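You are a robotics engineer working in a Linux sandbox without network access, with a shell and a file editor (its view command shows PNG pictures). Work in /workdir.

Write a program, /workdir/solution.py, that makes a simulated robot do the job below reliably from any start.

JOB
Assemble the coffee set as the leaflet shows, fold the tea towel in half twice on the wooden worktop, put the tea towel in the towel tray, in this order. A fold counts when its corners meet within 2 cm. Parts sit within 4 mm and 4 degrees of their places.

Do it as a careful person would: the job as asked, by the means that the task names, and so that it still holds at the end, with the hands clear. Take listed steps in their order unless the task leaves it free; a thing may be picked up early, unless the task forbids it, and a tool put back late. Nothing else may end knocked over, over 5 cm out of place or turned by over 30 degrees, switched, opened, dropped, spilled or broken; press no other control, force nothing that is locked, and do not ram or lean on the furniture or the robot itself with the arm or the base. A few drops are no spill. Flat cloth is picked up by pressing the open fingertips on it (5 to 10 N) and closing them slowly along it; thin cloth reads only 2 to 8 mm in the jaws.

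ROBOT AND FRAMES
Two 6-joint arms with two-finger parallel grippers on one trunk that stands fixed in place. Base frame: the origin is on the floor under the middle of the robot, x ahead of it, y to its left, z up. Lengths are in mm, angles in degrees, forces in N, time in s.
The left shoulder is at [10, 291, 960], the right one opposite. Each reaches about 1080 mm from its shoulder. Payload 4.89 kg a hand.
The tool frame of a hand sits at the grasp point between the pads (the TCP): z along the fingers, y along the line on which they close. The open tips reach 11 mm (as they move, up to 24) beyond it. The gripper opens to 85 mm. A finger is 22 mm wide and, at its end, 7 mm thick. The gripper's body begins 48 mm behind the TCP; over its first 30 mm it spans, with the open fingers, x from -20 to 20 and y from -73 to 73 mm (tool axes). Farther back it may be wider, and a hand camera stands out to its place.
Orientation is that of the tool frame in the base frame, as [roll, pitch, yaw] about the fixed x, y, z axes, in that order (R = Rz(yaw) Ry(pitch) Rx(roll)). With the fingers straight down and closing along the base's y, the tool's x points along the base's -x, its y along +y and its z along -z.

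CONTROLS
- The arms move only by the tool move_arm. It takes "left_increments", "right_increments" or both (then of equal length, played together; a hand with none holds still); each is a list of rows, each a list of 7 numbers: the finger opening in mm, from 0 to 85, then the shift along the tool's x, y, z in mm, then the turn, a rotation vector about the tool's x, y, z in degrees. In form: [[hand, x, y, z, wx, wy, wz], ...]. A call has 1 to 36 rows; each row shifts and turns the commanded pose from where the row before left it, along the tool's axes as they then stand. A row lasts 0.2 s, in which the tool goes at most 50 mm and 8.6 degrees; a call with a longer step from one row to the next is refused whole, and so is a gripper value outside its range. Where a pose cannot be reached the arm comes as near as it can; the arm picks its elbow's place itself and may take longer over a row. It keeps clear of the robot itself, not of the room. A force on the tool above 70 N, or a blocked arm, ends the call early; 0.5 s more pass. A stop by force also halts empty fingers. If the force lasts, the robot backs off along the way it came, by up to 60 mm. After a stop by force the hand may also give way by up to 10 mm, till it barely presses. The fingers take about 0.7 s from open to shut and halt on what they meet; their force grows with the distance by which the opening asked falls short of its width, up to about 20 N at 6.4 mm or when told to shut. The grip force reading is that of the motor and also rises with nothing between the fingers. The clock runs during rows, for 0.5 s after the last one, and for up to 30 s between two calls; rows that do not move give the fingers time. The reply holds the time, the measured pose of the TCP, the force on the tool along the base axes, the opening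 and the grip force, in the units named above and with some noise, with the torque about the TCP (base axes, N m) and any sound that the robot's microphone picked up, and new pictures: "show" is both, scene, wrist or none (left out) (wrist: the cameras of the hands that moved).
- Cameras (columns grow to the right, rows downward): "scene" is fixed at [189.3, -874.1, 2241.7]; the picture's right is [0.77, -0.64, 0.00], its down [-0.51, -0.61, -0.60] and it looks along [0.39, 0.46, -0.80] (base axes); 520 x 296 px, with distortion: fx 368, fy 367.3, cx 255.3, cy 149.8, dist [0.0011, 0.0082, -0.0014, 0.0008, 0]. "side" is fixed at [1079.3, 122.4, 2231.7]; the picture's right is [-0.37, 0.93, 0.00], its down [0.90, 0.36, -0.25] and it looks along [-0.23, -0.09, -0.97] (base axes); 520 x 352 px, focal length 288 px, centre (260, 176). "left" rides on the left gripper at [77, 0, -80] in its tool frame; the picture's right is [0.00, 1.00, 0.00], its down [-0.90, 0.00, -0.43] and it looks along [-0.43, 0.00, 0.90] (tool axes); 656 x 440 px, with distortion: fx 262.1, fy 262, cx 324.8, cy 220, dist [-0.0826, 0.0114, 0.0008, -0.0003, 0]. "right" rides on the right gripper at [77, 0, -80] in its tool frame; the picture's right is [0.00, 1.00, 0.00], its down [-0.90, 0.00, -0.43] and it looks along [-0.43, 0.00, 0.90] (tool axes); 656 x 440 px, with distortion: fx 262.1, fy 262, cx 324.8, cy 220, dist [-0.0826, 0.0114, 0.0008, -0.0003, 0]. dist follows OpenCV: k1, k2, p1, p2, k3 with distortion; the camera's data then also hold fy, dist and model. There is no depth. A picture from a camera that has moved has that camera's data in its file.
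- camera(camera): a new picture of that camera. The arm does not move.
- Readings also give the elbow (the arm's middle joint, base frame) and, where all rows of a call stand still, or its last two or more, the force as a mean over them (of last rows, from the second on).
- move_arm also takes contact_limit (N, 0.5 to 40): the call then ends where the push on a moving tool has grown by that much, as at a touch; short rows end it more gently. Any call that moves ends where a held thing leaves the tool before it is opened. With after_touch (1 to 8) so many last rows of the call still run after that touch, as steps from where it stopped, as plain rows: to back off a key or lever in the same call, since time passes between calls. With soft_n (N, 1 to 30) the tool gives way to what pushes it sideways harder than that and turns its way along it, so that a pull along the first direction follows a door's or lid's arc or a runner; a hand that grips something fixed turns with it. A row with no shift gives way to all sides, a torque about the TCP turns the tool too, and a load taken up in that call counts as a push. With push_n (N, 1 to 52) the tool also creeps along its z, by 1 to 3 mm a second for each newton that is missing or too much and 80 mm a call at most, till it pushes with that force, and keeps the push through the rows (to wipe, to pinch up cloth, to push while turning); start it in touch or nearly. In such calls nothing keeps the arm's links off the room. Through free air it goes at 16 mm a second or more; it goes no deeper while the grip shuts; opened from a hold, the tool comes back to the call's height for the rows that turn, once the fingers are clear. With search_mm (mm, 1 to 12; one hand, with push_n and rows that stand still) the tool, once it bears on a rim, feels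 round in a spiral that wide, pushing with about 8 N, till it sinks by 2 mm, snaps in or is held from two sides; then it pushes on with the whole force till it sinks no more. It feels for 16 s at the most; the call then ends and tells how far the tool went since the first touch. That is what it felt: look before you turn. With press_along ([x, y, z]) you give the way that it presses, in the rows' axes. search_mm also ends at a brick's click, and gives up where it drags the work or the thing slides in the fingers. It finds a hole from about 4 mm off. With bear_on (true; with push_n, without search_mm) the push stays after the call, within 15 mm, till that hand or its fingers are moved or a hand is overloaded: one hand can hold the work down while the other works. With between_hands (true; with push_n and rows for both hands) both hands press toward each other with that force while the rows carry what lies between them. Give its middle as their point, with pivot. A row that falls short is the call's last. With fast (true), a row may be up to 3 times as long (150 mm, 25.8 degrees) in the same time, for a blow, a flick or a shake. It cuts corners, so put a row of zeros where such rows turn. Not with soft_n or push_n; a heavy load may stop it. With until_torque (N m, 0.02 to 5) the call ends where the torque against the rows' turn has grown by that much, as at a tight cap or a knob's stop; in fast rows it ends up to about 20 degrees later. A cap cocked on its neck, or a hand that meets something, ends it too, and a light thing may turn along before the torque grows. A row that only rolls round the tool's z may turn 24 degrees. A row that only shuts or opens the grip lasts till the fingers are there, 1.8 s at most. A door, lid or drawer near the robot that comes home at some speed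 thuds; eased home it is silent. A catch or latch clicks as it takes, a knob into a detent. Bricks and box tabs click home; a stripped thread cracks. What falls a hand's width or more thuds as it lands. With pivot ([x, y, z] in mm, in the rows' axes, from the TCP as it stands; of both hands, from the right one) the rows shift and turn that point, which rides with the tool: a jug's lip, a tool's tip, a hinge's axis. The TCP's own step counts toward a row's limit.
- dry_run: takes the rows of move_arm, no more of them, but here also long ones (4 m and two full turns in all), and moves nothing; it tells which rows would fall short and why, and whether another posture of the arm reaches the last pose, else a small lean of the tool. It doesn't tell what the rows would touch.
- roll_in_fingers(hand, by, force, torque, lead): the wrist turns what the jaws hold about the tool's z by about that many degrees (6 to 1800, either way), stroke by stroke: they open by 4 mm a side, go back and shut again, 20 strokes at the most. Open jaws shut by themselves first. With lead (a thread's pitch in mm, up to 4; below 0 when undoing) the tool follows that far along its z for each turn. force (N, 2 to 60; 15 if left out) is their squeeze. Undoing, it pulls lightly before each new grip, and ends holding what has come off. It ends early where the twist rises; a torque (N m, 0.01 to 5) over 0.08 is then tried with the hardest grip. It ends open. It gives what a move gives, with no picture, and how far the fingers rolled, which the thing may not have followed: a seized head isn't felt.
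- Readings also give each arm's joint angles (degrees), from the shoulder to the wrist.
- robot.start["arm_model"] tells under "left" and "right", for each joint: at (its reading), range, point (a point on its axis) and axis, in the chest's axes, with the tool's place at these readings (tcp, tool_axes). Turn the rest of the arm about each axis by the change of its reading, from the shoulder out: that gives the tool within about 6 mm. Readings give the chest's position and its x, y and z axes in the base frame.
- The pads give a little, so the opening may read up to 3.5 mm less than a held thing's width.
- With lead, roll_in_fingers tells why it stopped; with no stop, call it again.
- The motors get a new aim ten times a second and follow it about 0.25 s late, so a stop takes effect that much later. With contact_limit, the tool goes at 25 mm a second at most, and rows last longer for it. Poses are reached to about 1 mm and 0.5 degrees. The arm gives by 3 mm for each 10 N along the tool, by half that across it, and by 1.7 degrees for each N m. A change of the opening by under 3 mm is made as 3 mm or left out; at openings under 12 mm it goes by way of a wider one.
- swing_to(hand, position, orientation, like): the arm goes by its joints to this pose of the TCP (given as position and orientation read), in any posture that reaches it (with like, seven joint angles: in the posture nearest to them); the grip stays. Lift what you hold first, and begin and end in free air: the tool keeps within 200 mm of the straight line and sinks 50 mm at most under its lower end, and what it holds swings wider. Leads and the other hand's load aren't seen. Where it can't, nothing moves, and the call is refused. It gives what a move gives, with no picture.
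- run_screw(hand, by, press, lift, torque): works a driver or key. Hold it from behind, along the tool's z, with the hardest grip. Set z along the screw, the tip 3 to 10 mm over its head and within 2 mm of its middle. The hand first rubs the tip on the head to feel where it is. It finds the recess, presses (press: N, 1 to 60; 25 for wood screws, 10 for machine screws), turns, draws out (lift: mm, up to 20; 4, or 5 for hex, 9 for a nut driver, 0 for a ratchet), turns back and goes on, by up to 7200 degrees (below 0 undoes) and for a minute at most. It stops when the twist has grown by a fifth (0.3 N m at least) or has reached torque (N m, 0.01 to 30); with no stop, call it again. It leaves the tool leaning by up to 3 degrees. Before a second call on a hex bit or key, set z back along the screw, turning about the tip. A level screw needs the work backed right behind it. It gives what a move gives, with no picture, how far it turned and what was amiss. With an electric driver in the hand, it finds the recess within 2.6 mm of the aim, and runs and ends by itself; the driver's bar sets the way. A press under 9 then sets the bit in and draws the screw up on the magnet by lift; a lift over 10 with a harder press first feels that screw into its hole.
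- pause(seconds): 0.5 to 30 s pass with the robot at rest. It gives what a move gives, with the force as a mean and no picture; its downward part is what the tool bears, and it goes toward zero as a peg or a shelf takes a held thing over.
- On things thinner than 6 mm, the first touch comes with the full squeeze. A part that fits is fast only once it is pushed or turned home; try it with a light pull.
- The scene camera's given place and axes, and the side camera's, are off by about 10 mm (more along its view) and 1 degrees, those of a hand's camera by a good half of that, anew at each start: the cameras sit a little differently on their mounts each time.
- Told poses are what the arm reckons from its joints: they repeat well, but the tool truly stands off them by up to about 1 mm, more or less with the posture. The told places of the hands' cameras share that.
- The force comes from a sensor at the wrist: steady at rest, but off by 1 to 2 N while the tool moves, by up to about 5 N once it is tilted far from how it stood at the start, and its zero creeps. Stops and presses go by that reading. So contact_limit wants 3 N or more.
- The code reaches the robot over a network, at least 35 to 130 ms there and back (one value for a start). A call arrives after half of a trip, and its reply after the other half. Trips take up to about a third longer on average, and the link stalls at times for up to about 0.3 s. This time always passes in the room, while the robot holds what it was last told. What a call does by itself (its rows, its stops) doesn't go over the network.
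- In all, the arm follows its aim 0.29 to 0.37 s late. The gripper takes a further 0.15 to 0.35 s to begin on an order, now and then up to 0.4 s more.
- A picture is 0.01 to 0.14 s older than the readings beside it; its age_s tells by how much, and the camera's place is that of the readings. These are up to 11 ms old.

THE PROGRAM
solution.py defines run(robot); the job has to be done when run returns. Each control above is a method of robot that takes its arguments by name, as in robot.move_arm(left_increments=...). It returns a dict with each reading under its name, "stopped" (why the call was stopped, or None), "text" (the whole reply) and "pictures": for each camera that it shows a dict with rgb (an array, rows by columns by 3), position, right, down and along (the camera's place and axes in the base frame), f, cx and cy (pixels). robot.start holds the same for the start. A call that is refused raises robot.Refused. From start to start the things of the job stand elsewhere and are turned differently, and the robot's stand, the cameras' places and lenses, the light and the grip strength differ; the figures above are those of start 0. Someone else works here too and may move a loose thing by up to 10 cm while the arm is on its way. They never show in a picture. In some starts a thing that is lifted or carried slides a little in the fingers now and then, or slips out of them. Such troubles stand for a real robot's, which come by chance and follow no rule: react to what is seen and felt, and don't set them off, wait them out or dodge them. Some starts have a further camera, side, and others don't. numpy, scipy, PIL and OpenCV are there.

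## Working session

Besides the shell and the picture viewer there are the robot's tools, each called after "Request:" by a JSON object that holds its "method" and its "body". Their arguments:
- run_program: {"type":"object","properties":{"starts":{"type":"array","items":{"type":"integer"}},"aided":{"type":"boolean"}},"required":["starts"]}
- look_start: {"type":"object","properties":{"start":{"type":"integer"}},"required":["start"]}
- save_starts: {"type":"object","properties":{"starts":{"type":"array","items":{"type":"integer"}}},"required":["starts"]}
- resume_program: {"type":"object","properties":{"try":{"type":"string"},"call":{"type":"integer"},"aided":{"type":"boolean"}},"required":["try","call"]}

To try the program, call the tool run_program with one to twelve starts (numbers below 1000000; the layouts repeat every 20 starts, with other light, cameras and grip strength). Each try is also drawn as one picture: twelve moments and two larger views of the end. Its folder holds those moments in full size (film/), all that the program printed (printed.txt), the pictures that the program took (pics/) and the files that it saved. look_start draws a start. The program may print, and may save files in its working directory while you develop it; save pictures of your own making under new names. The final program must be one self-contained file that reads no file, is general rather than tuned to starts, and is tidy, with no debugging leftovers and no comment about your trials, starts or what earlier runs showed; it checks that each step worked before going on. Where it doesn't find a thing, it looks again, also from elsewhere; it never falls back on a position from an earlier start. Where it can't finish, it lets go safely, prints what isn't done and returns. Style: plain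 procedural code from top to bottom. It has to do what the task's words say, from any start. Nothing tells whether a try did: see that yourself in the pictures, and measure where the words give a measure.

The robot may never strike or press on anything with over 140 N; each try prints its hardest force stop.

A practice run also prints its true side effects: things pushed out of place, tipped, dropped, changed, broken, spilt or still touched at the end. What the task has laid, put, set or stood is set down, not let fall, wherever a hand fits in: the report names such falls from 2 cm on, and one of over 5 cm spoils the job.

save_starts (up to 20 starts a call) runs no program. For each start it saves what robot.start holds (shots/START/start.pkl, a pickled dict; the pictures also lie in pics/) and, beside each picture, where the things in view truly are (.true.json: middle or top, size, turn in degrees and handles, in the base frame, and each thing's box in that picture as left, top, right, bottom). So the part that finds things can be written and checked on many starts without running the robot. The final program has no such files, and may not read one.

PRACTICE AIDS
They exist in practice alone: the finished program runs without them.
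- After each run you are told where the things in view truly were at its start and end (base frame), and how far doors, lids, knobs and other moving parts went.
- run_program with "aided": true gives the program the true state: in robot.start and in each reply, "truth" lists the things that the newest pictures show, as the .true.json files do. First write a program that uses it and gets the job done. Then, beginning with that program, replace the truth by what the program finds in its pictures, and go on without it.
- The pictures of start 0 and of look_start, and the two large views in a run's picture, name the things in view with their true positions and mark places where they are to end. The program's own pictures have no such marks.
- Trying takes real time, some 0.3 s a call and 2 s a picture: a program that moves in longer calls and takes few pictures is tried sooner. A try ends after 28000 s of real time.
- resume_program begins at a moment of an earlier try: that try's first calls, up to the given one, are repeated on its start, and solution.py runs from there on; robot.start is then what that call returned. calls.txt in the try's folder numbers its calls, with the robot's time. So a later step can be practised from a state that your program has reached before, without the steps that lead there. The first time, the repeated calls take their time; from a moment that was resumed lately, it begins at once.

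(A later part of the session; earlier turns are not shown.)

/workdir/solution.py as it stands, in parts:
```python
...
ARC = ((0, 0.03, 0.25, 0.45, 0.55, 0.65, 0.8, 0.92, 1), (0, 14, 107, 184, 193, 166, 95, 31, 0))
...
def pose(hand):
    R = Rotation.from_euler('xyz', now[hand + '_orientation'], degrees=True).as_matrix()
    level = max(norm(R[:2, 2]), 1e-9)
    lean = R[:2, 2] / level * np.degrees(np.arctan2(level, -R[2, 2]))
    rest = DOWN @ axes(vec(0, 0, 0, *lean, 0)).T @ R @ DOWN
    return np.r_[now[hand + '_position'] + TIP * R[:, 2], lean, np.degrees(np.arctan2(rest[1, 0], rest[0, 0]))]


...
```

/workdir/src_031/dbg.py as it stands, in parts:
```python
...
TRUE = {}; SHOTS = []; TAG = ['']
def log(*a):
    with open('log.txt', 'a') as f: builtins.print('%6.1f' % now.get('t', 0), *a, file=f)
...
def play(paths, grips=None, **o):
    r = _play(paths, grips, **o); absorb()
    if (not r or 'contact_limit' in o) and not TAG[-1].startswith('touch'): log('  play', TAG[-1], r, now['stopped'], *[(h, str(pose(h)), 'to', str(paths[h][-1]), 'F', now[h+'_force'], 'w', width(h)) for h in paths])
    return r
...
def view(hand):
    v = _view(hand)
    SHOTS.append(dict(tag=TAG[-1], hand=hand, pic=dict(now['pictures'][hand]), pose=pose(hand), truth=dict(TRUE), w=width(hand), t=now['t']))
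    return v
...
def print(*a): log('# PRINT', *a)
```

```bash
cd /workdir; cat src/dbg.py src/dbg2.py; d=$(ls -d runs/052_* | head -1); cat $d/log.txt | cut -c1-260
```

```text
# ======== debugging wrapper (not part of the final program)
import builtins, os, pickle, re, time, traceback
np.set_printoptions(precision=1, suppress=True, linewidth=220)
TRUE = {}; SHOTS = []; TAG = ['']
def log(*a):
    with open('log.txt', 'a') as f: builtins.print('%6.1f' % now.get('t', 0), *a, file=f)
def start_no():
    m = re.search(r'start(\d+)', os.getcwd()); return int(m.group(1)) if m else -1
def absorb():
    for t in now.get('truth') or []: TRUE[t['name']] = t
def short(x):
    if isinstance(x, dict): return 'D'
    if isinstance(x, (list, tuple)): return '[' + ','.join(short(k) for k in x[:6]) + ']'
    if isinstance(x, np.ndarray): return (str(x) if x.shape != (4, 3) else ' '.join('(%d,%d)' % tuple(k[:2]) for k in x)) if x.size <= 12 else 'A'
    if isinstance(x, (float, np.floating)): return '%.2f' % x
    return str(x)
def traced(name, args=2, after=None):
    f = globals()[name]
    def g(*a, **k):
        TAG.append(name + ' ' + ' '.join(x for x in a if isinstance(x, str))); t = time.process_time()
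        try: r = f(*a, **k)
        finally: TAG.pop()
        log('#', name, *[short(x) for x in a[:args]], '->', short(r), 'cpu %.1f' % (time.process_time()-t), after(*a) if after else '')
        return r
    globals()[name] = g
_play = play
def play(paths, grips=None, **o):
    r = _play(paths, grips, **o); absorb()
    if (not r or 'contact_limit' in o) and not TAG[-1].startswith('touch'): log('  play', TAG[-1], r, now['stopped'], *[(h, str(pose(h)), 'to', str(paths[h][-1]), 'F', now[h+'_force'], 'w', width(h)) for h in paths])
    return r
_view = view
def view(hand):
    v = _view(hand)
    SHOTS.append(dict(tag=TAG[-1], hand=hand, pic=dict(now['pictures'][hand]), pose=pose(hand), truth=dict(TRUE), w=width(hand), t=now['t']))
    return v
def err(name):
    if name not in TRUE or name not in known: return ''
    t = TRUE[name]; return 'err %s z%s tilt %s' % (known[name][:2]-t['centre'][:2], t['foot_top_z'], t['tilt'])
def inhand(name, *a):
    if name not in TRUE: return ''
    p = pose('right'); t = TRUE[name]
    return 'in hand %s held %s tilt %s w %s' % ((vec(*t['centre'])-(0, 0, PARTS[name]['height']/2)-p[:3])@axes(p), a[3], t['tilt'], width('right'))
def off(views, name):
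    s = 'seen %s ' % (known[name]-seat_of(name))
    if name in TRUE:
        b = TRUE['serving board']; c = vec(*b['centre'])+heading(b['yaw'])*(45.5 if name == 'milk pot' else -33.5)
        s += 'true %s z%s tilt %s' % ((TRUE[name]['centre']-c)[:2], TRUE[name]['foot_top_z'], TRUE[name]['tilt'])
    return s
traced('calibrate', 0, lambda *a: (str(known['left']), str(known['right'])))
traced('find_front_edge', 0, lambda *a: TRUE.get('wooden worktop', {}).get('top'))
traced('find_leaflet', 0, lambda *a: TRUE.get('coffee set leaflet', {}).get('centre'))
traced('find_board', 0); traced('find_part', 2, lambda v, n: err(n)); traced('look_again', 1); traced('survey', 0)
traced('plan_grip'); traced('pick', 1, lambda n, l: (err(n), width('right'))); traced('set_down', 1, inhand)
traced('touch_down', 0); traced('board_in_place', 1); traced('is_seated', 2, off); traced('put', 1)
_run = run
def run(robot):
    try: _run(robot)
    except Exception: log('# crash', traceback.format_exc())
    log('# over')
    pickle.dump(dict(shots=SHOTS, known=known), open('shots.pkl', 'wb'))
def print(*a): log('# PRINT', *a)


def tow(*a):
    if 'tea towel' not in TRUE: return ''
    t = TRUE['tea towel']; c = np.array(t['own_corners']); E = TRUE['wooden worktop']['top'][0]-315 if 0 else known['edge']
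    d = {f'{a}{b}': np.linalg.norm((c[a]-c[b])[:2]) for a, b in [(0,1),(3,2),(0,3),(1,2),(0,2),(1,3)]}
    f = lambda a, b: '(%+d,%+d,%d)' % (*(c[a]-c[b])[:2], c[a][2]-910)
    if d['01'] > 200 and d['03'] > 300: return 'TRUE ' + ' '.join('(%d,%d,%d)' % tuple(k-(0, 0, 910)) for k in c)
    if d['03'] > 300: rel = 'c1%s c3(%d,%d,%d) c2-c3%s' % (f(1,0), c[3][0]-E, c[3][1], c[3][2]-910, f(2,3))
    else: rel = ' '.join('c%d%s' % (k, f(k,0)) for k in (1, 2, 3))
    return 'TRUE c0(%d,%d,%d) ' % (c[0][0]-E, c[0][1], c[0][2]-910) + rel + ' top %d MAX %.0f' % (t['top_z']-910, max(d.values()) if d['03'] < 300 else max(d['01'], d['32']))
def peek(tag, hand='left'):
    now.update({k: v for k, v in now['robot'].camera(camera='scene').items() if k == 'truth'}); absorb(); log('# peek', tag, tow())
for _n in ('see_towel', 'see_stack'): traced(_n, 0, tow)
traced('take_hems', 0, lambda *a: width('right'))
_stay = stay
def stay(hands, grips, **o):
    r = _stay(hands, grips, **o)
    if TAG[-1].startswith('take_hems') and width('right') > 4: log('# thick', width('right'))
    return r
traced('pinch', 2, lambda h, *a: [width(k) for k in h])
for _n in ('fold_sideways', 'carry', 'is_in_tray'): traced(_n, 0)
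traced('see_tray', 0, lambda: (str(known['tray']), '%.1f' % known['tray turn'], TRUE.get('towel tray', {}).get('centre'), TRUE.get('towel tray', {}).get('yaw')))
  17.6 # survey -> [D,D,D,D,D,D] cpu 0.3 
  17.6 # calibrate -> True cpu 2.9 ('[ 1.8  5.4 -1.8 -0.2 -0.  -0.1]', '[ 1.6 -0.3  1.1 -0.5 -0.   0.7]')
  17.6 # find_front_edge -> 573.00 cpu 0.1 [890.0, -9.0, 910.0]
  17.6 # find_part [D,D,D,D,D,D] tasting glass -> True cpu 0.8 err [-0.5  0. ] z[910.0, 980.0] tilt 0
  17.6 # find_part [D,D,D,D,D,D] filter saucer -> True cpu 0.6 err [-0.5 -1. ] z[910.0, 928.0] tilt 0
  17.6 # find_part [D,D,D,D,D,D] filter chamber -> True cpu 0.4 err [-0.5 -0.5] z[910.0, 962.0] tilt 0
  17.6 # find_part [D,D,D,D,D,D] filter press -> True cpu 0.4 err [-1.  -0.5] z[910.0, 951.0] tilt 0
  17.6 # find_part [D,D,D,D,D,D] filter lid -> True cpu 0.4 err [-0.5 -1.5] z[910.0, 937.0] tilt 0
  17.6 # find_part [D,D,D,D,D,D] milk pot -> True cpu 0.4 err [-1.  0.] z[910.0, 954.0] tilt 0
  17.6 # find_board -> True cpu 0.8 
  17.6 # find_leaflet -> 976.50 cpu 0.0 [1074.0, -345.0, 1043.0]
  33.1 # see_towel -> (721,-109) (966,-109) (966,286) (738,291) cpu 0.2 TRUE (720,-110,1) (1021,-120,1) (1039,283,1) (738,292,1)
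  48.5 # see_towel -> (560,-108) (844,-105) (843,296) (560,293) cpu 0.2 TRUE (560,-112,-25) (845,-107,1) (843,296,1) (556,290,-26)
  64.0 # pinch [left,right] 36 -> True cpu 0.1 [1.9, 1.9]
  69.1 # carry -> True cpu 0.0 
  78.0 # see_towel -> (559,-104) (700,-105) (698,300) (552,290) cpu 0.2 TRUE c0(-12,-112,-9) c1(+0,+3,5) c3(-13,290,-5) c2-c3(-6,-1,5) top 16 MAX 6
  89.1   play take_hems  True None ('right', '[572.  276.1 913.3  88.2   0.2  90. ]', 'to', '[571. 276. 913.  88.   0.  90.]', 'F', [2.1, -5.6, 2.2], 'w', 50.4)
  91.0 # take_hems -> True cpu 0.0 2.4
  97.3 # pinch [left] 24 -> True cpu 0.0 [2.4]
 105.0 # carry -> True cpu 0.0 
 117.6 # fold_sideways -> True cpu 0.1 
 123.0 # see_stack -> (551,-111) (699,-118) (712,79) (549,83) cpu 0.1 TRUE c0(-11,-106,-13) c1(-3,+3,1) c2(-6,-3,-3) c3(+1,-7,7) top 22 MAX 11
 137.3 # see_tray -> None cpu 0.0 ('[830.7 460.4 910. ]', '-1.4', [823.0, 460.0, 925.0], -91.0)
 142.4 # see_stack -> (623,-114) (773,-120) (784,78) (621,83) cpu 0.1 TRUE c0(55,-107,1) c1(+4,+3,12) c2(+1,-10,9) c3(+7,-7,13) top 20 MAX 13
 147.7   play  True None ('left', '[703.1  79.8 917.1   0.3  -0.1   0.4]', 'to', '[703.   80.2 917.    0.    0.    0. ]', 'F', [-0.2, -0.1, 0.7], 'w', 30.4)
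 152.2 # pinch [left] 30 -> True cpu 0.0 [4.3]
 170.2 # see_stack -> (727,350) (881,351) (883,560) (718,561) cpu 0.1 TRUE c0(155,364,5) c1(+8,+5,15) c2(+5,-10,16) c3(+6,+0,21) top 23 MAX 15
 170.2 # is_in_tray -> True cpu 0.1 
 172.9 # over
```

```bash
cd /workdir; cat > tmp/tab3.py <<'E'
import re,glob,sys,numpy as np
num=lambda s:[int(x) for x in re.findall(r'(?<![c\d])[-+]?\d+',re.sub(r'c\d(-c\d)?','',s))]
R=[]
for run in sys.argv[1:]:
  for f in sorted(glob.glob(f'runs/{run}_start*/log.txt')):
    L=open(f).read(); no=int(re.search(r'start(\d+)',f).group(1))
    tw=[num(s) for s in re.findall(r'see_towel -> .*TRUE (c0.*)',L)]
    st=[num(s) for s in re.findall(r'see_stack -> .*TRUE (.*)',L)]
    if len(st)<3 or len(tw)!=1: continue
    t=tw[0]; a,b,c=st[0],st[1],st[-1]
    r=(a[0]-t[0],a[1]-t[1], a[10]+a[1]-(2*0), t[7]-t[1], t[4], t[10], a[4],a[7],a[10], b[4],b[7],b[10], c[4],c[7],c[10])
    R.append(r)
    print(run,no,'c0 moved (%+d,%+3d)'%r[:2],'c3 abs %+3d'%(a[10]+a[1]-t[1]),'first c1y %+d c2-c3 %+d'%r[4:6],'| fold %+3d %+3d %+3d'%r[6:9],'| push %+3d %+3d %+3d'%r[9:12],'| tray %+3d %+3d %+3d'%r[12:])
E
python3 tmp/tab3.py 038 039 041 048 049 052
```

```text
038 741 c0 moved (+2, +4) c3 abs  -2 first c1y +5 c2-c3 +0 | fold  +4  -1  -6 | push  +4  -4  -7 | tray  +8 -10  -2
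038 743 c0 moved (+4, -6) c3 abs -10 first c1y +4 c2-c3 +1 | fold  +5  -3  -4 | push  +5  -2  -3 | tray  +4  +4 +10
038 744 c0 moved (+8, +7) c3 abs  -3 first c1y +5 c2-c3 +0 | fold  +4 -14 -10 | push  +4 -18  -9 | tray  +3 -15  -2
038 745 c0 moved (+3, +0) c3 abs  -7 first c1y +3 c2-c3 -2 | fold  +2  -8  -7 | push  +2  -8  -6 | tray +10  -1  +4
038 748 c0 moved (+2, +7) c3 abs  +2 first c1y +4 c2-c3 -1 | fold  +3  +3  -5 | push  +3  +2  -5 | tray  +5  +8  +8
038 749 c0 moved (+7, -1) c3 abs  -2 first c1y +3 c2-c3 -1 | fold  +3  -5  -1 | push  +2  -6  -1 | tray  +7  +7 +13
038 751 c0 moved (+4, +0) c3 abs  -3 first c1y +3 c2-c3 -1 | fold  +2  -9  -3 | push  +3  -9  -2 | tray  +8  -4  +8
038 753 c0 moved (+2, -2) c3 abs  -2 first c1y +5 c2-c3 +1 | fold  +4  -2  +0 | push  +5  -2  +1 | tray  +4  +0 +11
038 757 c0 moved (+2, -2) c3 abs  -6 first c1y +2 c2-c3 -2 | fold  +3  -4  -4 | push  +2  -6  -4 | tray  +5  +6 +13
038 759 c0 moved (+2, +0) c3 abs  -4 first c1y +4 c2-c3 -1 | fold  +4  -1  -4 | push  +4  -6  -3 | tray +10  -3  +7
039 744 c0 moved (+6, +6) c3 abs  -5 first c1y +3 c2-c3 +0 | fold  +3  -7 -11 | push  +4 -11 -13 | tray  +6 -23 -13
039 749 c0 moved (+4, -3) c3 abs  +0 first c1y +3 c2-c3 -1 | fold  +2  +1  +3 | push  +3  +2  +4 | tray  +5  +5 +19
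039 750 c0 moved (+1, +7) c3 abs  -7 first c1y +5 c2-c3 +1 | fold  +4 -14 -14 | push  +5 -12 -13 | tray  +6 -15 -10
039 752 c0 moved (-3, -1) c3 abs  -1 first c1y +5 c2-c3 -1 | fold  +4 +11  +0 | push  +4  +8  +0 | tray  +2  +2 +10
039 761 c0 moved (+0, +1) c3 abs  -4 first c1y +4 c2-c3 +0 | fold  +3  +8  -5 | push  +4  +7  -4 | tray  +4  +6  +6
039 763 c0 moved (+1, +5) c3 abs  -1 first c1y +4 c2-c3 -1 | fold  +3  -7  -6 | push  +2 -11  -5 | tray  +8  -9  +2
039 765 c0 moved (+2, -6) c3 abs  -8 first c1y +3 c2-c3 -1 | fold  +3 +10  -2 | push  +4  +8  -3 | tray +11  +0  +0
039 768 c0 moved (+1, +3) c3 abs  +2 first c1y +5 c2-c3 +0 | fold  +4  +5  -1 | push  +4  +4  -2 | tray  +2  +2  +8
039 771 c0 moved (+3, -5) c3 abs -13 first c1y +3 c2-c3 +0 | fold  +3 -11  -8 | push  +3 -14  -9 | tray  +8 -10  +3
039 773 c0 moved (+0, -1) c3 abs  -4 first c1y +5 c2-c3 +1 | fold  +5 +10  -3 | push  +5  +9  -2 | tray  +7 -10  -2
039 777 c0 moved (+6, +8) c3 abs  -5 first c1y +3 c2-c3 -2 | fold  +3 -12 -13 | push  +3 -16 -12 | tray  +4 -18  -5
041 840 c0 moved (+2, -4) c3 abs  -3 first c1y +3 c2-c3 -2 | fold  +3  -1  +1 | push  +2  -2  +1 | tray  +2  +0 +12
041 842 c0 moved (+3, -8) c3 abs  -3 first c1y +4 c2-c3 -2 | fold  +4  +4  +5 | push  +3  +3  +5 | tray  +2  +3 +18
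041 846 c0 moved (+4, -6) c3 abs  -1 first c1y +3 c2-c3 -1 | fold  +4  +2  +5 | push  +4  +2  +6 | tray  +6  +5 +19
041 860 c0 moved (+3, -4) c3 abs  -3 first c1y +2 c2-c3 -2 | fold  +1  -1  +1 | push  +1  -1  +2 | tray  +5  +3 +11
041 862 c0 moved (+3, +7) c3 abs  -4 first c1y +3 c2-c3 -1 | fold  +3  -6 -11 | push  +3  -6 -11 | tray  +4  -9  +5
041 866 c0 moved (+2, +1) c3 abs  +2 first c1y +4 c2-c3 +1 | fold  +4  -4  +1 | push  +4  -3  +2 | tray  +5  +3 +14
041 880 c0 moved (+6, -5) c3 abs  -8 first c1y +3 c2-c3 -1 | fold  +2 -10  -3 | push  +3 -10  -2 | tray  +1  -2 +12
041 886 c0 moved (+2, -2) c3 abs  -2 first c1y +3 c2-c3 -2 | fold  +3  -2  +0 | push  +2  -3  +0 | tray  +3  +2 +16
041 900 c0 moved (+2, +6) c3 abs  -4 first c1y +4 c2-c3 +0 | fold  +3 -11 -10 | push  +3 -13 -10 | tray +10 -11  -1
041 902 c0 moved (+1, +1) c3 abs  +0 first c1y +6 c2-c3 +1 | fold  +5  -3  -1 | push  +6  -3  +0 | tray  +4  +1 +10
041 906 c0 moved (+3, -5) c3 abs  -7 first c1y +5 c2-c3 +1 | fold  +4  -6  -2 | push  +5  -6  -2 | tray  +5  +0 +13
048 160 c0 moved (+3, -3) c3 abs  -2 first c1y +4 c2-c3 +0 | fold  +3  +0  +1 | push  +3  +0  +2 | tray  +3  -2  +4
048 162 c0 moved (+2, -7) c3 abs  -3 first c1y +4 c2-c3 +0 | fold  +5  +1  +4 | push  +4  +0  +5 | tray  +5  +0  +7
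048 166 c0 moved (+3, +5) c3 abs  -4 first c1y +3 c2-c3 -1 | fold  +2 -14  -9 | push  +2 -14  -8 | tray  +5 -23 -16
048 180 c0 moved (+3, +2) c3 abs  -6 first c1y +3 c2-c3 +0 | fold  +3 -12  -8 | push  +3 -12  -7 | tray  +2  -6  +8
048 182 c0 moved (+4, +2) c3 abs  -4 first c1y +3 c2-c3 -1 | fold  +4 -11  -6 | push  +4 -11  -5 | tray  +9 -18  -6
048 186 c0 moved (+3, +3) c3 abs  -6 first c1y +2 c2-c3 -1 | fold  +2 -14  -9 | push  +2 -15  -9 | tray +10 -14  -2
048 200 c0 moved (+2, -1) c3 abs  +0 first c1y +5 c2-c3 +0 | fold  +5  +0  +1 | push  +4  +0  +1 | tray  +6  +2  +9
048 202 c0 moved (+5, +0) c3 abs  -1 first c1y +5 c2-c3 +2 | fold  +5  -4  -1 | push  +4  -5  -2 | tray  +6  -5  +6
048 206 c0 moved (+4, +0) c3 abs  -1 first c1y +4 c2-c3 +0 | fold  +4  -6  -1 | push  +4  -6  +0 | tray  +3  -8  +4
048 220 c0 moved (+2, -1) c3 abs  +0 first c1y +3 c2-c3 -1 | fold  +2  -3  +1 | push  +3  -3  +2 | tray  +2  -1  +7
048 222 c0 moved (+4, -4) c3 abs  -3 first c1y +4 c2-c3 -2 | fold  +3  -2  +1 | push  +4  -2  +3 | tray  +7  +1  +9
048 226 c0 moved (+3, -2) c3 abs  -6 first c1y +4 c2-c3 +0 | fold  +4  -3  -4 | push  +4  -3  -3 | tray  +0 -15  +0
049 240 c0 moved (+3, -9) c3 abs  +0 first c1y +3 c2-c3 -1 | fold  +4  +4  +9 | push  +3  +4 +10 | tray  +4  +3 +14
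049 242 c0 moved (+3, +5) c3 abs  +4 first c1y +3 c2-c3 -1 | fold  +3  -7  -1 | push  +3  -8  -1 | tray  +6  -8  +4
049 246 c0 moved (+1, +6) c3 abs  +7 first c1y +5 c2-c3 +1 | fold  +4  +5  +1 | push  +5  +2  +1 | tray  +7 -10  +3
049 255 c0 moved (+2, +4) c3 abs  +6 first c1y +4 c2-c3 +1 | fold  +4  -5  +2 | push  +4  -5  +2 | tray  +7  -1  +8
049 260 c0 moved (+0, +1) c3 abs  +7 first c1y +5 c2-c3 +1 | fold  +5  +2  +6 | push  +5  +2  +7 | tray  +5  +2 +14
049 262 c0 moved (+0, +6) c3 abs  +6 first c1y +5 c2-c3 +0 | fold  +4 +10  +0 | push  +4  +8  +0 | tray  +4 -10  +0
049 266 c0 moved (+3, -4) c3 abs  +4 first c1y +4 c2-c3 -1 | fold  +4  +3  +8 | push  +3  +3 +10 | tray  +2  +3 +15
049 275 c0 moved (+2, -3) c3 abs  +7 first c1y +3 c2-c3 -1 | fold  +4  +6 +10 | push  +4  +5 +10 | tray  +2  +4 +17
049 282 c0 moved (+1, +5) c3 abs  +5 first c1y +4 c2-c3 -2 | fold  +4  +2  +0 | push  +4  +0  +0 | tray +10  -7  +5
049 286 c0 moved (+1, +2) c3 abs  +3 first c1y +3 c2-c3 +0 | fold  +3  +2  +1 | push  +3  +1  +1 | tray +10  -1  +7
049 295 c0 moved (+5, -9) c3 abs  -1 first c1y +4 c2-c3 +0 | fold  +4  +3  +8 | push  +3  +3  +8 | tray  +4  +5 +19
052 480 c0 moved (+1, +6) c3 abs  -1 first c1y +3 c2-c3 -1 | fold  +3  -3  -7 | push  +3 -10  -7 | tray  +5 -10  +0
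052 482 c0 moved (+3, +4) c3 abs  -8 first c1y +3 c2-c3 -2 | fold  +3 -10 -12 | push  +3 -12 -11 | tray  +4 -28 -17
052 486 c0 moved (+1, +9) c3 abs  +1 first c1y +3 c2-c3 -1 | fold  +1 -12  -8 | push  +1 -12  -8 | tray  +2 -11  +9
052 500 c0 moved (+6, -1) c3 abs  +0 first c1y +5 c2-c3 +0 | fold  +5  -2  +1 | push  +5  -2  +2 | tray  +5  +2 +13
052 502 c0 moved (+3,-10) c3 abs  -3 first c1y +2 c2-c3 -2 | fold  +4  +3  +7 | push  +2  +2  +7 | tray  +4  +6 +18
052 506 c0 moved (+5, -6) c3 abs  -3 first c1y +4 c2-c3 -1 | fold  +4  +0  +3 | push  +4  +0  +4 | tray  +5  +4 +17
052 520 c0 moved (+4, -6) c3 abs  -1 first c1y +5 c2-c3 +0 | fold  +5  +1  +5 | push  +4  +0  +5 | tray  +6  +3 +16
052 522 c0 moved (+3, -3) c3 abs  +2 first c1y +5 c2-c3 +0 | fold  +5  +1  +5 | push  +5  +0  +2 | tray  +5  +3  +9
052 526 c0 moved (+4, -1) c3 abs  -4 first c1y +5 c2-c3 +1 | fold  +4 -11  -3 | push  +5 -11  -1 | tray  +4 -11  +4
052 940 c0 moved (+3, -2) c3 abs  +2 first c1y +4 c2-c3 -1 | fold  +4  +3  +4 | push  +3  +2  +4 | tray  +3  +6 +14
052 942 c0 moved (+0, -6) c3 abs  +2 first c1y +4 c2-c3 +0 | fold  +6  +5  +8 | push  +5  +4  +8 | tray  +9  +8 +20
052 946 c0 moved (+4, -3) c3 abs  -1 first c1y +4 c2-c3 +0 | fold  +4  +1  +2 | push  +4  +1  +2 | tray  +6  -2  +5
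```

```bash
cd /workdir; cp solution.py fallback_053.py; cat > tmp/var.py <<'E'

def assemble(): pass
ASIDE = 8
_carry = carry
def carry(paths, inward=0):
    if not inward: return _carry(paths)
    def c():
        t = TRUE['tea towel']; return np.array(t['own_corners'])
    c0 = c()[0]; out = []
    for a, b in ((0, 10), (10, 17), (17, 22), (22, 26), (26, 30), (30, 34)):
        play({h: np.vstack([p[a:b], p[b-1:b], p[b-1:b]]) for h, p in paths.items()}, show='wrist')
        TAG.append('arc %d' % b); view('left'); view('right'); TAG.pop()
        out.append('%d:(%+d,%+d)' % (b, *(c()[0] - c0)[:2]))
    log('# ARC', *out, 'c3-hand', (c()[3] - pose('right')[:3]))
    return True
E
./mk.sh src/dbg.py src/dbg2.py tmp/var.py
```

```text
990 main.py
```

Request:
{"method": "run_program", "body": {"starts": [540,542,546,555,560,562,566,575], "aided": true}}

```text
start 540: the program ran to its end; ended at 180 s after 59 calls; force stops 0; side effects: none; picture: runs/054_start540/film.png
truly, at the start (base frame, mm): serving board middle [790.0, -372.0, 916.0], turned -84.0 degrees; tasting glass middle [705.0, -215.0, 945.0], turned 51.0 degrees; filter saucer middle [912.0, -424.0, 919.0], turned -157.0 degrees; filter chamber middle [664.0, -522.0, 936.0], turned 176.0 degrees; filter press middle [765.0, -549.0, 930.0], turned -149.0 degrees; filter lid middle [666.0, -414.0, 923.0], turned 2.0 degrees; milk pot middle [814.0, -162.0, 932.0], turned -63.0 degrees; tea towel middle [883.0, 91.0, 911.0], its own corners [[720.0, -110.0, 911.0], [1021.0, -120.0, 911.0], [1039.0, 283.0, 911.0], [738.0, 292.0, 911.0]], 100% lying open; wooden worktop top [890.0, -9.0, 910.0], turned -90.0 degrees; towel tray top [823.0, 460.0, 914.0], turned -91.0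 degrees
truly, at the end (base frame, mm): serving board middle [790.0, -372.0, 916.0], turned -84.0 degrees; tasting glass middle [705.0, -215.0, 945.0], turned 51.0 degrees; filter saucer middle [912.0, -424.0, 919.0], turned -157.0 degrees; filter chamber middle [664.0, -522.0, 936.0], turned 176.0 degrees; filter press middle [765.0, -549.0, 930.0], turned -149.0 degrees; filter lid middle [666.0, -414.0, 923.0], turned 2.0 degrees; milk pot middle [814.0, -162.0, 932.0], turned -63.0 degrees; tea towel middle [792.0, 451.0, 918.0], its own corners [[718.0, 348.0, 915.0], [729.0, 351.0, 925.0], [720.0, 350.0, 923.0], [722.0, 365.0, 933.0]], 27% lying open; wooden worktop top [890.0, -9.0, 910.0], turned -90.0 degrees; towel tray top [823.0, 460.0, 914.0], turned -91.0 degrees
truly, parts that move: top sink unit drawer slides from 0 (shut) to 475 (open) mm: 0 at the start, 0 to 0 on the way, 0 at the end; second sink unit drawer slides from 0 (shut) to 475 (open) mm: 0 at the start, 0 to 0 on the way, 0 at the end; third sink unit drawer slides from 0 (shut) to 475 (open) mm: 0 at the start, 0 to 0 on the way, 0 at the end; tap lever turns from 0 (shut) to 40 (open) degrees: 0 at the start, 0 to 0 on the way, 0 at the end; tap spout turns from 0 (shut) to 60 (open) degrees: 0 at the start, 0 to 0 on the way, 0 at the end

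start 542: the program ran to its end; ended at 175 s after 59 calls; force stops 0; side effects: none; picture: runs/054_start542/film.png
truly, at the start (base frame, mm): serving board middle [737.0, -395.0, 916.0], turned -85.0 degrees; tasting glass middle [905.0, -456.0, 945.0], turned 89.0 degrees; filter saucer middle [837.0, -570.0, 919.0], turned -160.0 degrees; filter chamber middle [891.0, -311.0, 936.0], turned -90.0 degrees; filter press middle [638.0, -535.0, 930.0], turned -180.0 degrees; filter lid middle [624.0, -246.0, 923.0], turned 11.0 degrees; milk pot middle [862.0, -215.0, 932.0], turned -155.0 degrees; tea towel middle [817.0, 44.0, 911.0], its own corners [[659.0, -161.0, 911.0], [961.0, -163.0, 911.0], [968.0, 240.0, 911.0], [667.0, 241.0, 911.0]], 100% lying open; wooden worktop top [890.0, -59.0, 910.0], turned -90.0 degrees; towel tray top [803.0, 401.0, 914.0], turned -89.0 degrees
truly, at the end (base frame, mm): serving board middle [737.0, -395.0, 916.0], turned -85.0 degrees; tasting glass middle [905.0, -456.0, 945.0], turned 89.0 degrees; filter saucer middle [837.0, -570.0, 919.0], turned -160.0 degrees; filter chamber middle [891.0, -311.0, 936.0], turned -90.0 degrees; filter press middle [638.0, -535.0, 930.0], turned -180.0 degrees; filter lid middle [624.0, -246.0, 923.0], turned 11.0 degrees; milk pot middle [862.0, -215.0, 932.0], turned -155.0 degrees; tea towel middle [781.0, 395.0, 919.0], its own corners [[704.0, 295.0, 915.0], [712.0, 302.0, 926.0], [704.0, 302.0, 925.0], [719.0, 301.0, 926.0]], 26% lying open; wooden worktop top [890.0, -59.0, 910.0], turned -90.0 degrees; towel tray top [803.0, 401.0, 914.0], turned -89.0 degrees; towel tray middle [803.0, 401.0, 925.0], turned -89.0 degrees
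truly, parts that move: top sink unit drawer slides from 0 (shut) to 475 (open) mm: 0 at the start, 0 to 0 on the way, 0 at the end; tap spout turns from 0 (shut) to 60 (open) degrees: 0 at the start, 0 to 0 on the way, 0 at the end; second sink unit drawer slides from 0 (shut) to 475 (open) mm: 0 at the start, 0 to 0 on the way, 0 at the end; third sink unit drawer slides from 0 (shut) to 475 (open) mm: 0 at the start, 0 to 0 on the way, 0 at the end

start 546: the program ran to its end; ended at 179 s after 61 calls; force stops 0; side effects: none; picture: runs/054_start546/film.png
truly, at the start (base frame, mm): serving board middle [795.0, -364.0, 916.0], turned -99.0 degrees; tasting glass middle [906.0, -289.0, 945.0], turned -164.0 degrees; filter saucer middle [816.0, -512.0, 919.0], turned 9.0 degrees; filter chamber middle [808.0, -159.0, 936.0], turned 131.0 degrees; filter press middle [692.0, -501.0, 931.0], turned 27.0 degrees; filter lid middle [898.0, -374.0, 923.0], turned -174.0 degrees; milk pot middle [658.0, -427.0, 932.0], turned -5.0 degrees; tea towel middle [870.0, 101.0, 911.0], its own corners [[712.0, -104.0, 911.0], [1013.0, -107.0, 911.0], [1022.0, 296.0, 911.0], [721.0, 298.0, 911.0]], 100% lying open; wooden worktop top [890.0, -9.0, 910.0], turned -90.0 degrees; towel tray top [762.0, 459.0, 914.0], turned -91.0 degrees
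truly, at the end (base frame, mm): serving board middle [795.0, -364.0, 916.0], turned -99.0 degrees; tasting glass middle [906.0, -289.0, 945.0], turned -164.0 degrees; filter saucer middle [816.0, -512.0, 919.0], turned 9.0 degrees; filter chamber middle [808.0, -159.0, 936.0], turned 131.0 degrees; filter press middle [692.0, -501.0, 931.0], turned 27.0 degrees; filter lid middle [898.0, -374.0, 923.0], turned -174.0 degrees; milk pot middle [658.0, -427.0, 932.0], turned -5.0 degrees; tea towel middle [739.0, 447.0, 919.0], its own corners [[662.0, 348.0, 915.0], [666.0, 358.0, 923.0], [658.0, 353.0, 921.0], [672.0, 356.0, 925.0]], 27% lying open; wooden worktop top [890.0, -9.0, 910.0], turned -90.0 degrees; towel tray top [762.0, 459.0, 914.0], turned -91.0 degrees; towel tray middle [762.0, 459.0, 925.0], turned -91.0 degrees
truly, parts that move: top sink unit drawer slides from 0 (shut) to 475 (open) mm: 0 at the start, 0 to 0 on the way, 0 at the end; second sink unit drawer slides from 0 (shut) to 475 (open) mm: 0 at the start, 0 to 0 on the way, 0 at the end; third sink unit drawer slides from 0 (shut) to 475 (open) mm: 0 at the start, 0 to 0 on the way, 0 at the end

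start 555: the program ran to its end; ended at 176 s after 60 calls; force stops 0; side effects: none; picture: runs/054_start555/film.png
truly, at the start (base frame, mm): serving board middle [884.0, -240.0, 916.0], turned 105.0 degrees; tasting glass middle [661.0, -336.0, 945.0], turned 40.0 degrees; filter saucer middle [879.0, -547.0, 919.0], turned -64.0 degrees; filter chamber middle [902.0, -427.0, 936.0], turned -100.0 degrees; filter press middle [779.0, -416.0, 930.0], turned -161.0 degrees; filter lid middle [757.0, -214.0, 923.0], turned 54.0 degrees; milk pot middle [671.0, -425.0, 932.0], turned 17.0 degrees; tea towel middle [870.0, 101.0, 911.0], its own corners [[712.0, -104.0, 911.0], [1013.0, -107.0, 911.0], [1022.0, 296.0, 911.0], [721.0, 298.0, 911.0]], 100% lying open; wooden worktop top [890.0, -9.0, 910.0], turned -90.0 degrees; towel tray top [777.0, 450.0, 914.0], turned -93.0 degrees
truly, at the end (base frame, mm): serving board middle [884.0, -240.0, 916.0], turned 105.0 degrees; tasting glass middle [661.0, -336.0, 945.0], turned 40.0 degrees; filter saucer middle [879.0, -547.0, 919.0], turned -64.0 degrees; filter chamber middle [902.0, -427.0, 936.0], turned -100.0 degrees; filter press middle [779.0, -416.0, 930.0], turned -161.0 degrees; filter lid middle [757.0, -214.0, 923.0], turned 54.0 degrees; milk pot middle [671.0, -425.0, 932.0], turned 17.0 degrees; tea towel middle [755.0, 445.0, 919.0], its own corners [[677.0, 346.0, 915.0], [687.0, 348.0, 926.0], [678.0, 350.0, 925.0], [688.0, 358.0, 929.0]], 27% lying open; wooden worktop top [890.0, -9.0, 910.0], turned -90.0 degrees; towel tray top [777.0, 450.0, 914.0], turned -93.0 degrees; towel tray middle [777.0, 450.0, 925.0], turned -93.0 degrees
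truly, parts that move: top sink unit drawer slides from 0 (shut) to 475 (open) mm: 0 at the start, 0 to 0 on the way, 0 at the end; second sink unit drawer slides from 0 (shut) to 475 (open) mm: 0 at the start, 0 to 0 on the way, 0 at the end; third sink unit drawer slides from 0 (shut) to 475 (open) mm: 0 at the start, 0 to 0 on the way, 0 at the end

start 560: the program ran to its end; ended at 178 s after 59 calls; force stops 0; side effects: none; picture: runs/054_start560/film.png
truly, at the start (base frame, mm): serving board middle [790.0, -372.0, 916.0], turned -84.0 degrees; tasting glass middle [705.0, -215.0, 945.0], turned 51.0 degrees; filter saucer middle [912.0, -424.0, 919.0], turned -157.0 degrees; filter chamber middle [664.0, -522.0, 936.0], turned 176.0 degrees; filter press middle [765.0, -549.0, 930.0], turned -149.0 degrees; filter lid middle [666.0, -414.0, 923.0], turned 2.0 degrees; milk pot middle [814.0, -162.0, 932.0], turned -63.0 degrees; tea towel middle [883.0, 91.0, 911.0], its own corners [[720.0, -110.0, 911.0], [1021.0, -120.0, 911.0], [1039.0, 283.0, 911.0], [738.0, 292.0, 911.0]], 100% lying open; wooden worktop top [890.0, -9.0, 910.0], turned -90.0 degrees; towel tray top [823.0, 460.0, 914.0], turned -91.0 degrees
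truly, at the end (base frame, mm): serving board middle [790.0, -372.0, 916.0], turned -84.0 degrees; tasting glass middle [705.0, -215.0, 945.0], turned 51.0 degrees; filter saucer middle [912.0, -424.0, 919.0], turned -157.0 degrees; filter chamber middle [664.0, -522.0, 936.0], turned 176.0 degrees; filter press middle [765.0, -549.0, 930.0], turned -149.0 degrees; filter lid middle [666.0, -414.0, 923.0], turned 2.0 degrees; milk pot middle [814.0, -162.0, 932.0], turned -63.0 degrees; tea towel middle [803.0, 451.0, 918.0], its own corners [[726.0, 353.0, 915.0], [736.0, 355.0, 926.0], [729.0, 353.0, 925.0], [739.0, 361.0, 930.0]], 27% lying open; wooden worktop top [890.0, -9.0, 910.0], turned -90.0 degrees; towel tray top [823.0, 460.0, 914.0], turned -91.0 degrees
truly, parts that move: second sink unit drawer slides from 0 (shut) to 475 (open) mm: 0 at the start, 0 to 0 on the way, 0 at the end; top sink unit drawer slides from 0 (shut) to 475 (open) mm: 0 at the start, 0 to 0 on the way, 0 at the end; third sink unit drawer slides from 0 (shut) to 475 (open) mm: 0 at the start, 0 to 0 on the way, 0 at the end; tap lever turns from 0 (shut) to 40 (open) degrees: 0 at the start, 0 to 0 on the way, 0 at the end; tap spout turns from 0 (shut) to 60 (open) degrees: 0 at the start, 0 to 0 on the way, 0 at the end

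start 562: the program ran to its end; ended at 174 s after 60 calls; force stops 0; side effects: none; picture: runs/054_start562/film.png
truly, at the start (base frame, mm): serving board middle [737.0, -395.0, 916.0], turned -85.0 degrees; tasting glass middle [905.0, -456.0, 945.0], turned 89.0 degrees; filter saucer middle [837.0, -570.0, 919.0], turned -160.0 degrees; filter chamber middle [891.0, -311.0, 936.0], turned -90.0 degrees; filter press middle [638.0, -535.0, 930.0], turned -180.0 degrees; filter lid middle [624.0, -246.0, 923.0], turned 11.0 degrees; milk pot middle [862.0, -215.0, 932.0], turned -155.0 degrees; tea towel middle [817.0, 44.0, 911.0], its own corners [[659.0, -161.0, 911.0], [961.0, -163.0, 911.0], [968.0, 240.0, 911.0], [667.0, 241.0, 911.0]], 100% lying open; wooden worktop top [890.0, -59.0, 910.0], turned -90.0 degrees; towel tray top [803.0, 401.0, 914.0], turned -89.0 degrees; towel tray middle [803.0, 401.0, 925.0], turned -89.0 degrees
truly, at the end (base frame, mm): serving board middle [737.0, -395.0, 916.0], turned -85.0 degrees; tasting glass middle [905.0, -456.0, 945.0], turned 89.0 degrees; filter saucer middle [837.0, -570.0, 919.0], turned -160.0 degrees; filter chamber middle [891.0, -311.0, 936.0], turned -90.0 degrees; filter press middle [638.0, -535.0, 930.0], turned -180.0 degrees; filter lid middle [624.0, -246.0, 923.0], turned 11.0 degrees; milk pot middle [862.0, -215.0, 932.0], turned -155.0 degrees; tea towel middle [767.0, 392.0, 919.0], its own corners [[690.0, 293.0, 915.0], [698.0, 300.0, 926.0], [690.0, 294.0, 924.0], [705.0, 297.0, 928.0]], 27% lying open; wooden worktop top [890.0, -59.0, 910.0], turned -90.0 degrees; towel tray top [803.0, 401.0, 914.0], turned -89.0 degrees; towel tray middle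 [803.0, 401.0, 925.0], turned -89.0 degrees
truly, parts that move: top sink unit drawer slides from 0 (shut) to 475 (open) mm: 0 at the start, 0 to 0 on the way, 0 at the end; tap spout turns from 0 (shut) to 60 (open) degrees: 0 at the start, 0 to 0 on the way, 0 at the end; second sink unit drawer slides from 0 (shut) to 475 (open) mm: 0 at the start, 0 to 0 on the way, 0 at the end; third sink unit drawer slides from 0 (shut) to 475 (open) mm: 0 at the start, 0 to 0 on the way, 0 at the end

start 566: the program ran to its end; ended at 213 s after 73 calls; force stops 0; side effects: none; picture: runs/054_start566/film.png
truly, at the start (base frame, mm): serving board middle [795.0, -364.0, 916.0], turned -99.0 degrees; tasting glass middle [906.0, -289.0, 945.0], turned -164.0 degrees; filter saucer middle [816.0, -512.0, 919.0], turned 9.0 degrees; filter chamber middle [808.0, -159.0, 936.0], turned 131.0 degrees; filter press middle [692.0, -501.0, 931.0], turned 27.0 degrees; filter lid middle [898.0, -374.0, 923.0], turned -174.0 degrees; milk pot middle [658.0, -427.0, 932.0], turned -5.0 degrees; tea towel middle [870.0, 101.0, 911.0], its own corners [[712.0, -104.0, 911.0], [1013.0, -107.0, 911.0], [1022.0, 296.0, 911.0], [721.0, 298.0, 911.0]], 100% lying open; wooden worktop top [890.0, -9.0, 910.0], turned -90.0 degrees; towel tray top [762.0, 459.0, 914.0], turned -91.0 degrees
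truly, at the end (base frame, mm): serving board middle [795.0, -364.0, 916.0], turned -99.0 degrees; tasting glass middle [906.0, -289.0, 945.0], turned -164.0 degrees; filter saucer middle [816.0, -512.0, 919.0], turned 9.0 degrees; filter chamber middle [808.0, -159.0, 936.0], turned 131.0 degrees; filter press middle [692.0, -501.0, 931.0], turned 27.0 degrees; filter lid middle [898.0, -374.0, 923.0], turned -174.0 degrees; milk pot middle [658.0, -427.0, 932.0], turned -5.0 degrees; tea towel middle [735.0, 452.0, 919.0], its own corners [[661.0, 349.0, 915.0], [671.0, 352.0, 925.0], [661.0, 355.0, 924.0], [673.0, 358.0, 928.0]], 27% lying open; wooden worktop top [890.0, -9.0, 910.0], turned -90.0 degrees; towel tray top [762.0, 459.0, 914.0], turned -91.0 degrees; towel tray middle [762.0, 459.0, 925.0], turned -91.0 degrees
truly, parts that move: top sink unit drawer slides from 0 (shut) to 475 (open) mm: 0 at the start, 0 to 0 on the way, 0 at the end; second sink unit drawer slides from 0 (shut) to 475 (open) mm: 0 at the start, 0 to 0 on the way, 0 at the end; third sink unit drawer slides from 0 (shut) to 475 (open) mm: 0 at the start, 0 to 0 on the way, 0 at the end

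start 575: the program ran to its end; ended at 179 s after 59 calls; force stops 0; side effects: none; picture: runs/054_start575/film.png
truly, at the start (base frame, mm): serving board middle [884.0, -240.0, 916.0], turned 105.0 degrees; tasting glass middle [661.0, -336.0, 945.0], turned 40.0 degrees; filter saucer middle [879.0, -547.0, 919.0], turned -64.0 degrees; filter chamber middle [902.0, -427.0, 936.0], turned -100.0 degrees; filter press middle [779.0, -416.0, 930.0], turned -161.0 degrees; filter lid middle [757.0, -214.0, 923.0], turned 54.0 degrees; milk pot middle [671.0, -425.0, 932.0], turned 17.0 degrees; tea towel middle [870.0, 101.0, 911.0], its own corners [[712.0, -104.0, 911.0], [1013.0, -107.0, 911.0], [1022.0, 296.0, 911.0], [721.0, 298.0, 911.0]], 100% lying open; wooden worktop top [890.0, -9.0, 910.0], turned -90.0 degrees; towel tray top [777.0, 450.0, 914.0], turned -93.0 degrees
truly, at the end (base frame, mm): serving board middle [884.0, -240.0, 916.0], turned 105.0 degrees; tasting glass middle [661.0, -336.0, 945.0], turned 40.0 degrees; filter saucer middle [879.0, -547.0, 919.0], turned -64.0 degrees; filter chamber middle [902.0, -427.0, 936.0], turned -100.0 degrees; filter press middle [779.0, -416.0, 930.0], turned -161.0 degrees; filter lid middle [757.0, -214.0, 923.0], turned 54.0 degrees; milk pot middle [671.0, -425.0, 932.0], turned 17.0 degrees; tea towel middle [744.0, 440.0, 918.0], its own corners [[661.0, 344.0, 915.0], [671.0, 346.0, 926.0], [663.0, 350.0, 926.0], [673.0, 357.0, 929.0]], 26% lying open; wooden worktop top [890.0, -9.0, 910.0], turned -90.0 degrees; towel tray top [777.0, 450.0, 914.0], turned -93.0 degrees; towel tray middle [777.0, 450.0, 925.0], turned -93.0 degrees
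truly, parts that move: top sink unit drawer slides from 0 (shut) to 475 (open) mm: 0 at the start, 0 to 0 on the way, 0 at the end; second sink unit drawer slides from 0 (shut) to 475 (open) mm: 0 at the start, 0 to 0 on the way, 0 at the end; third sink unit drawer slides from 0 (shut) to 475 (open) mm: 0 at the start, 0 to 0 on the way, 0 at the end
```

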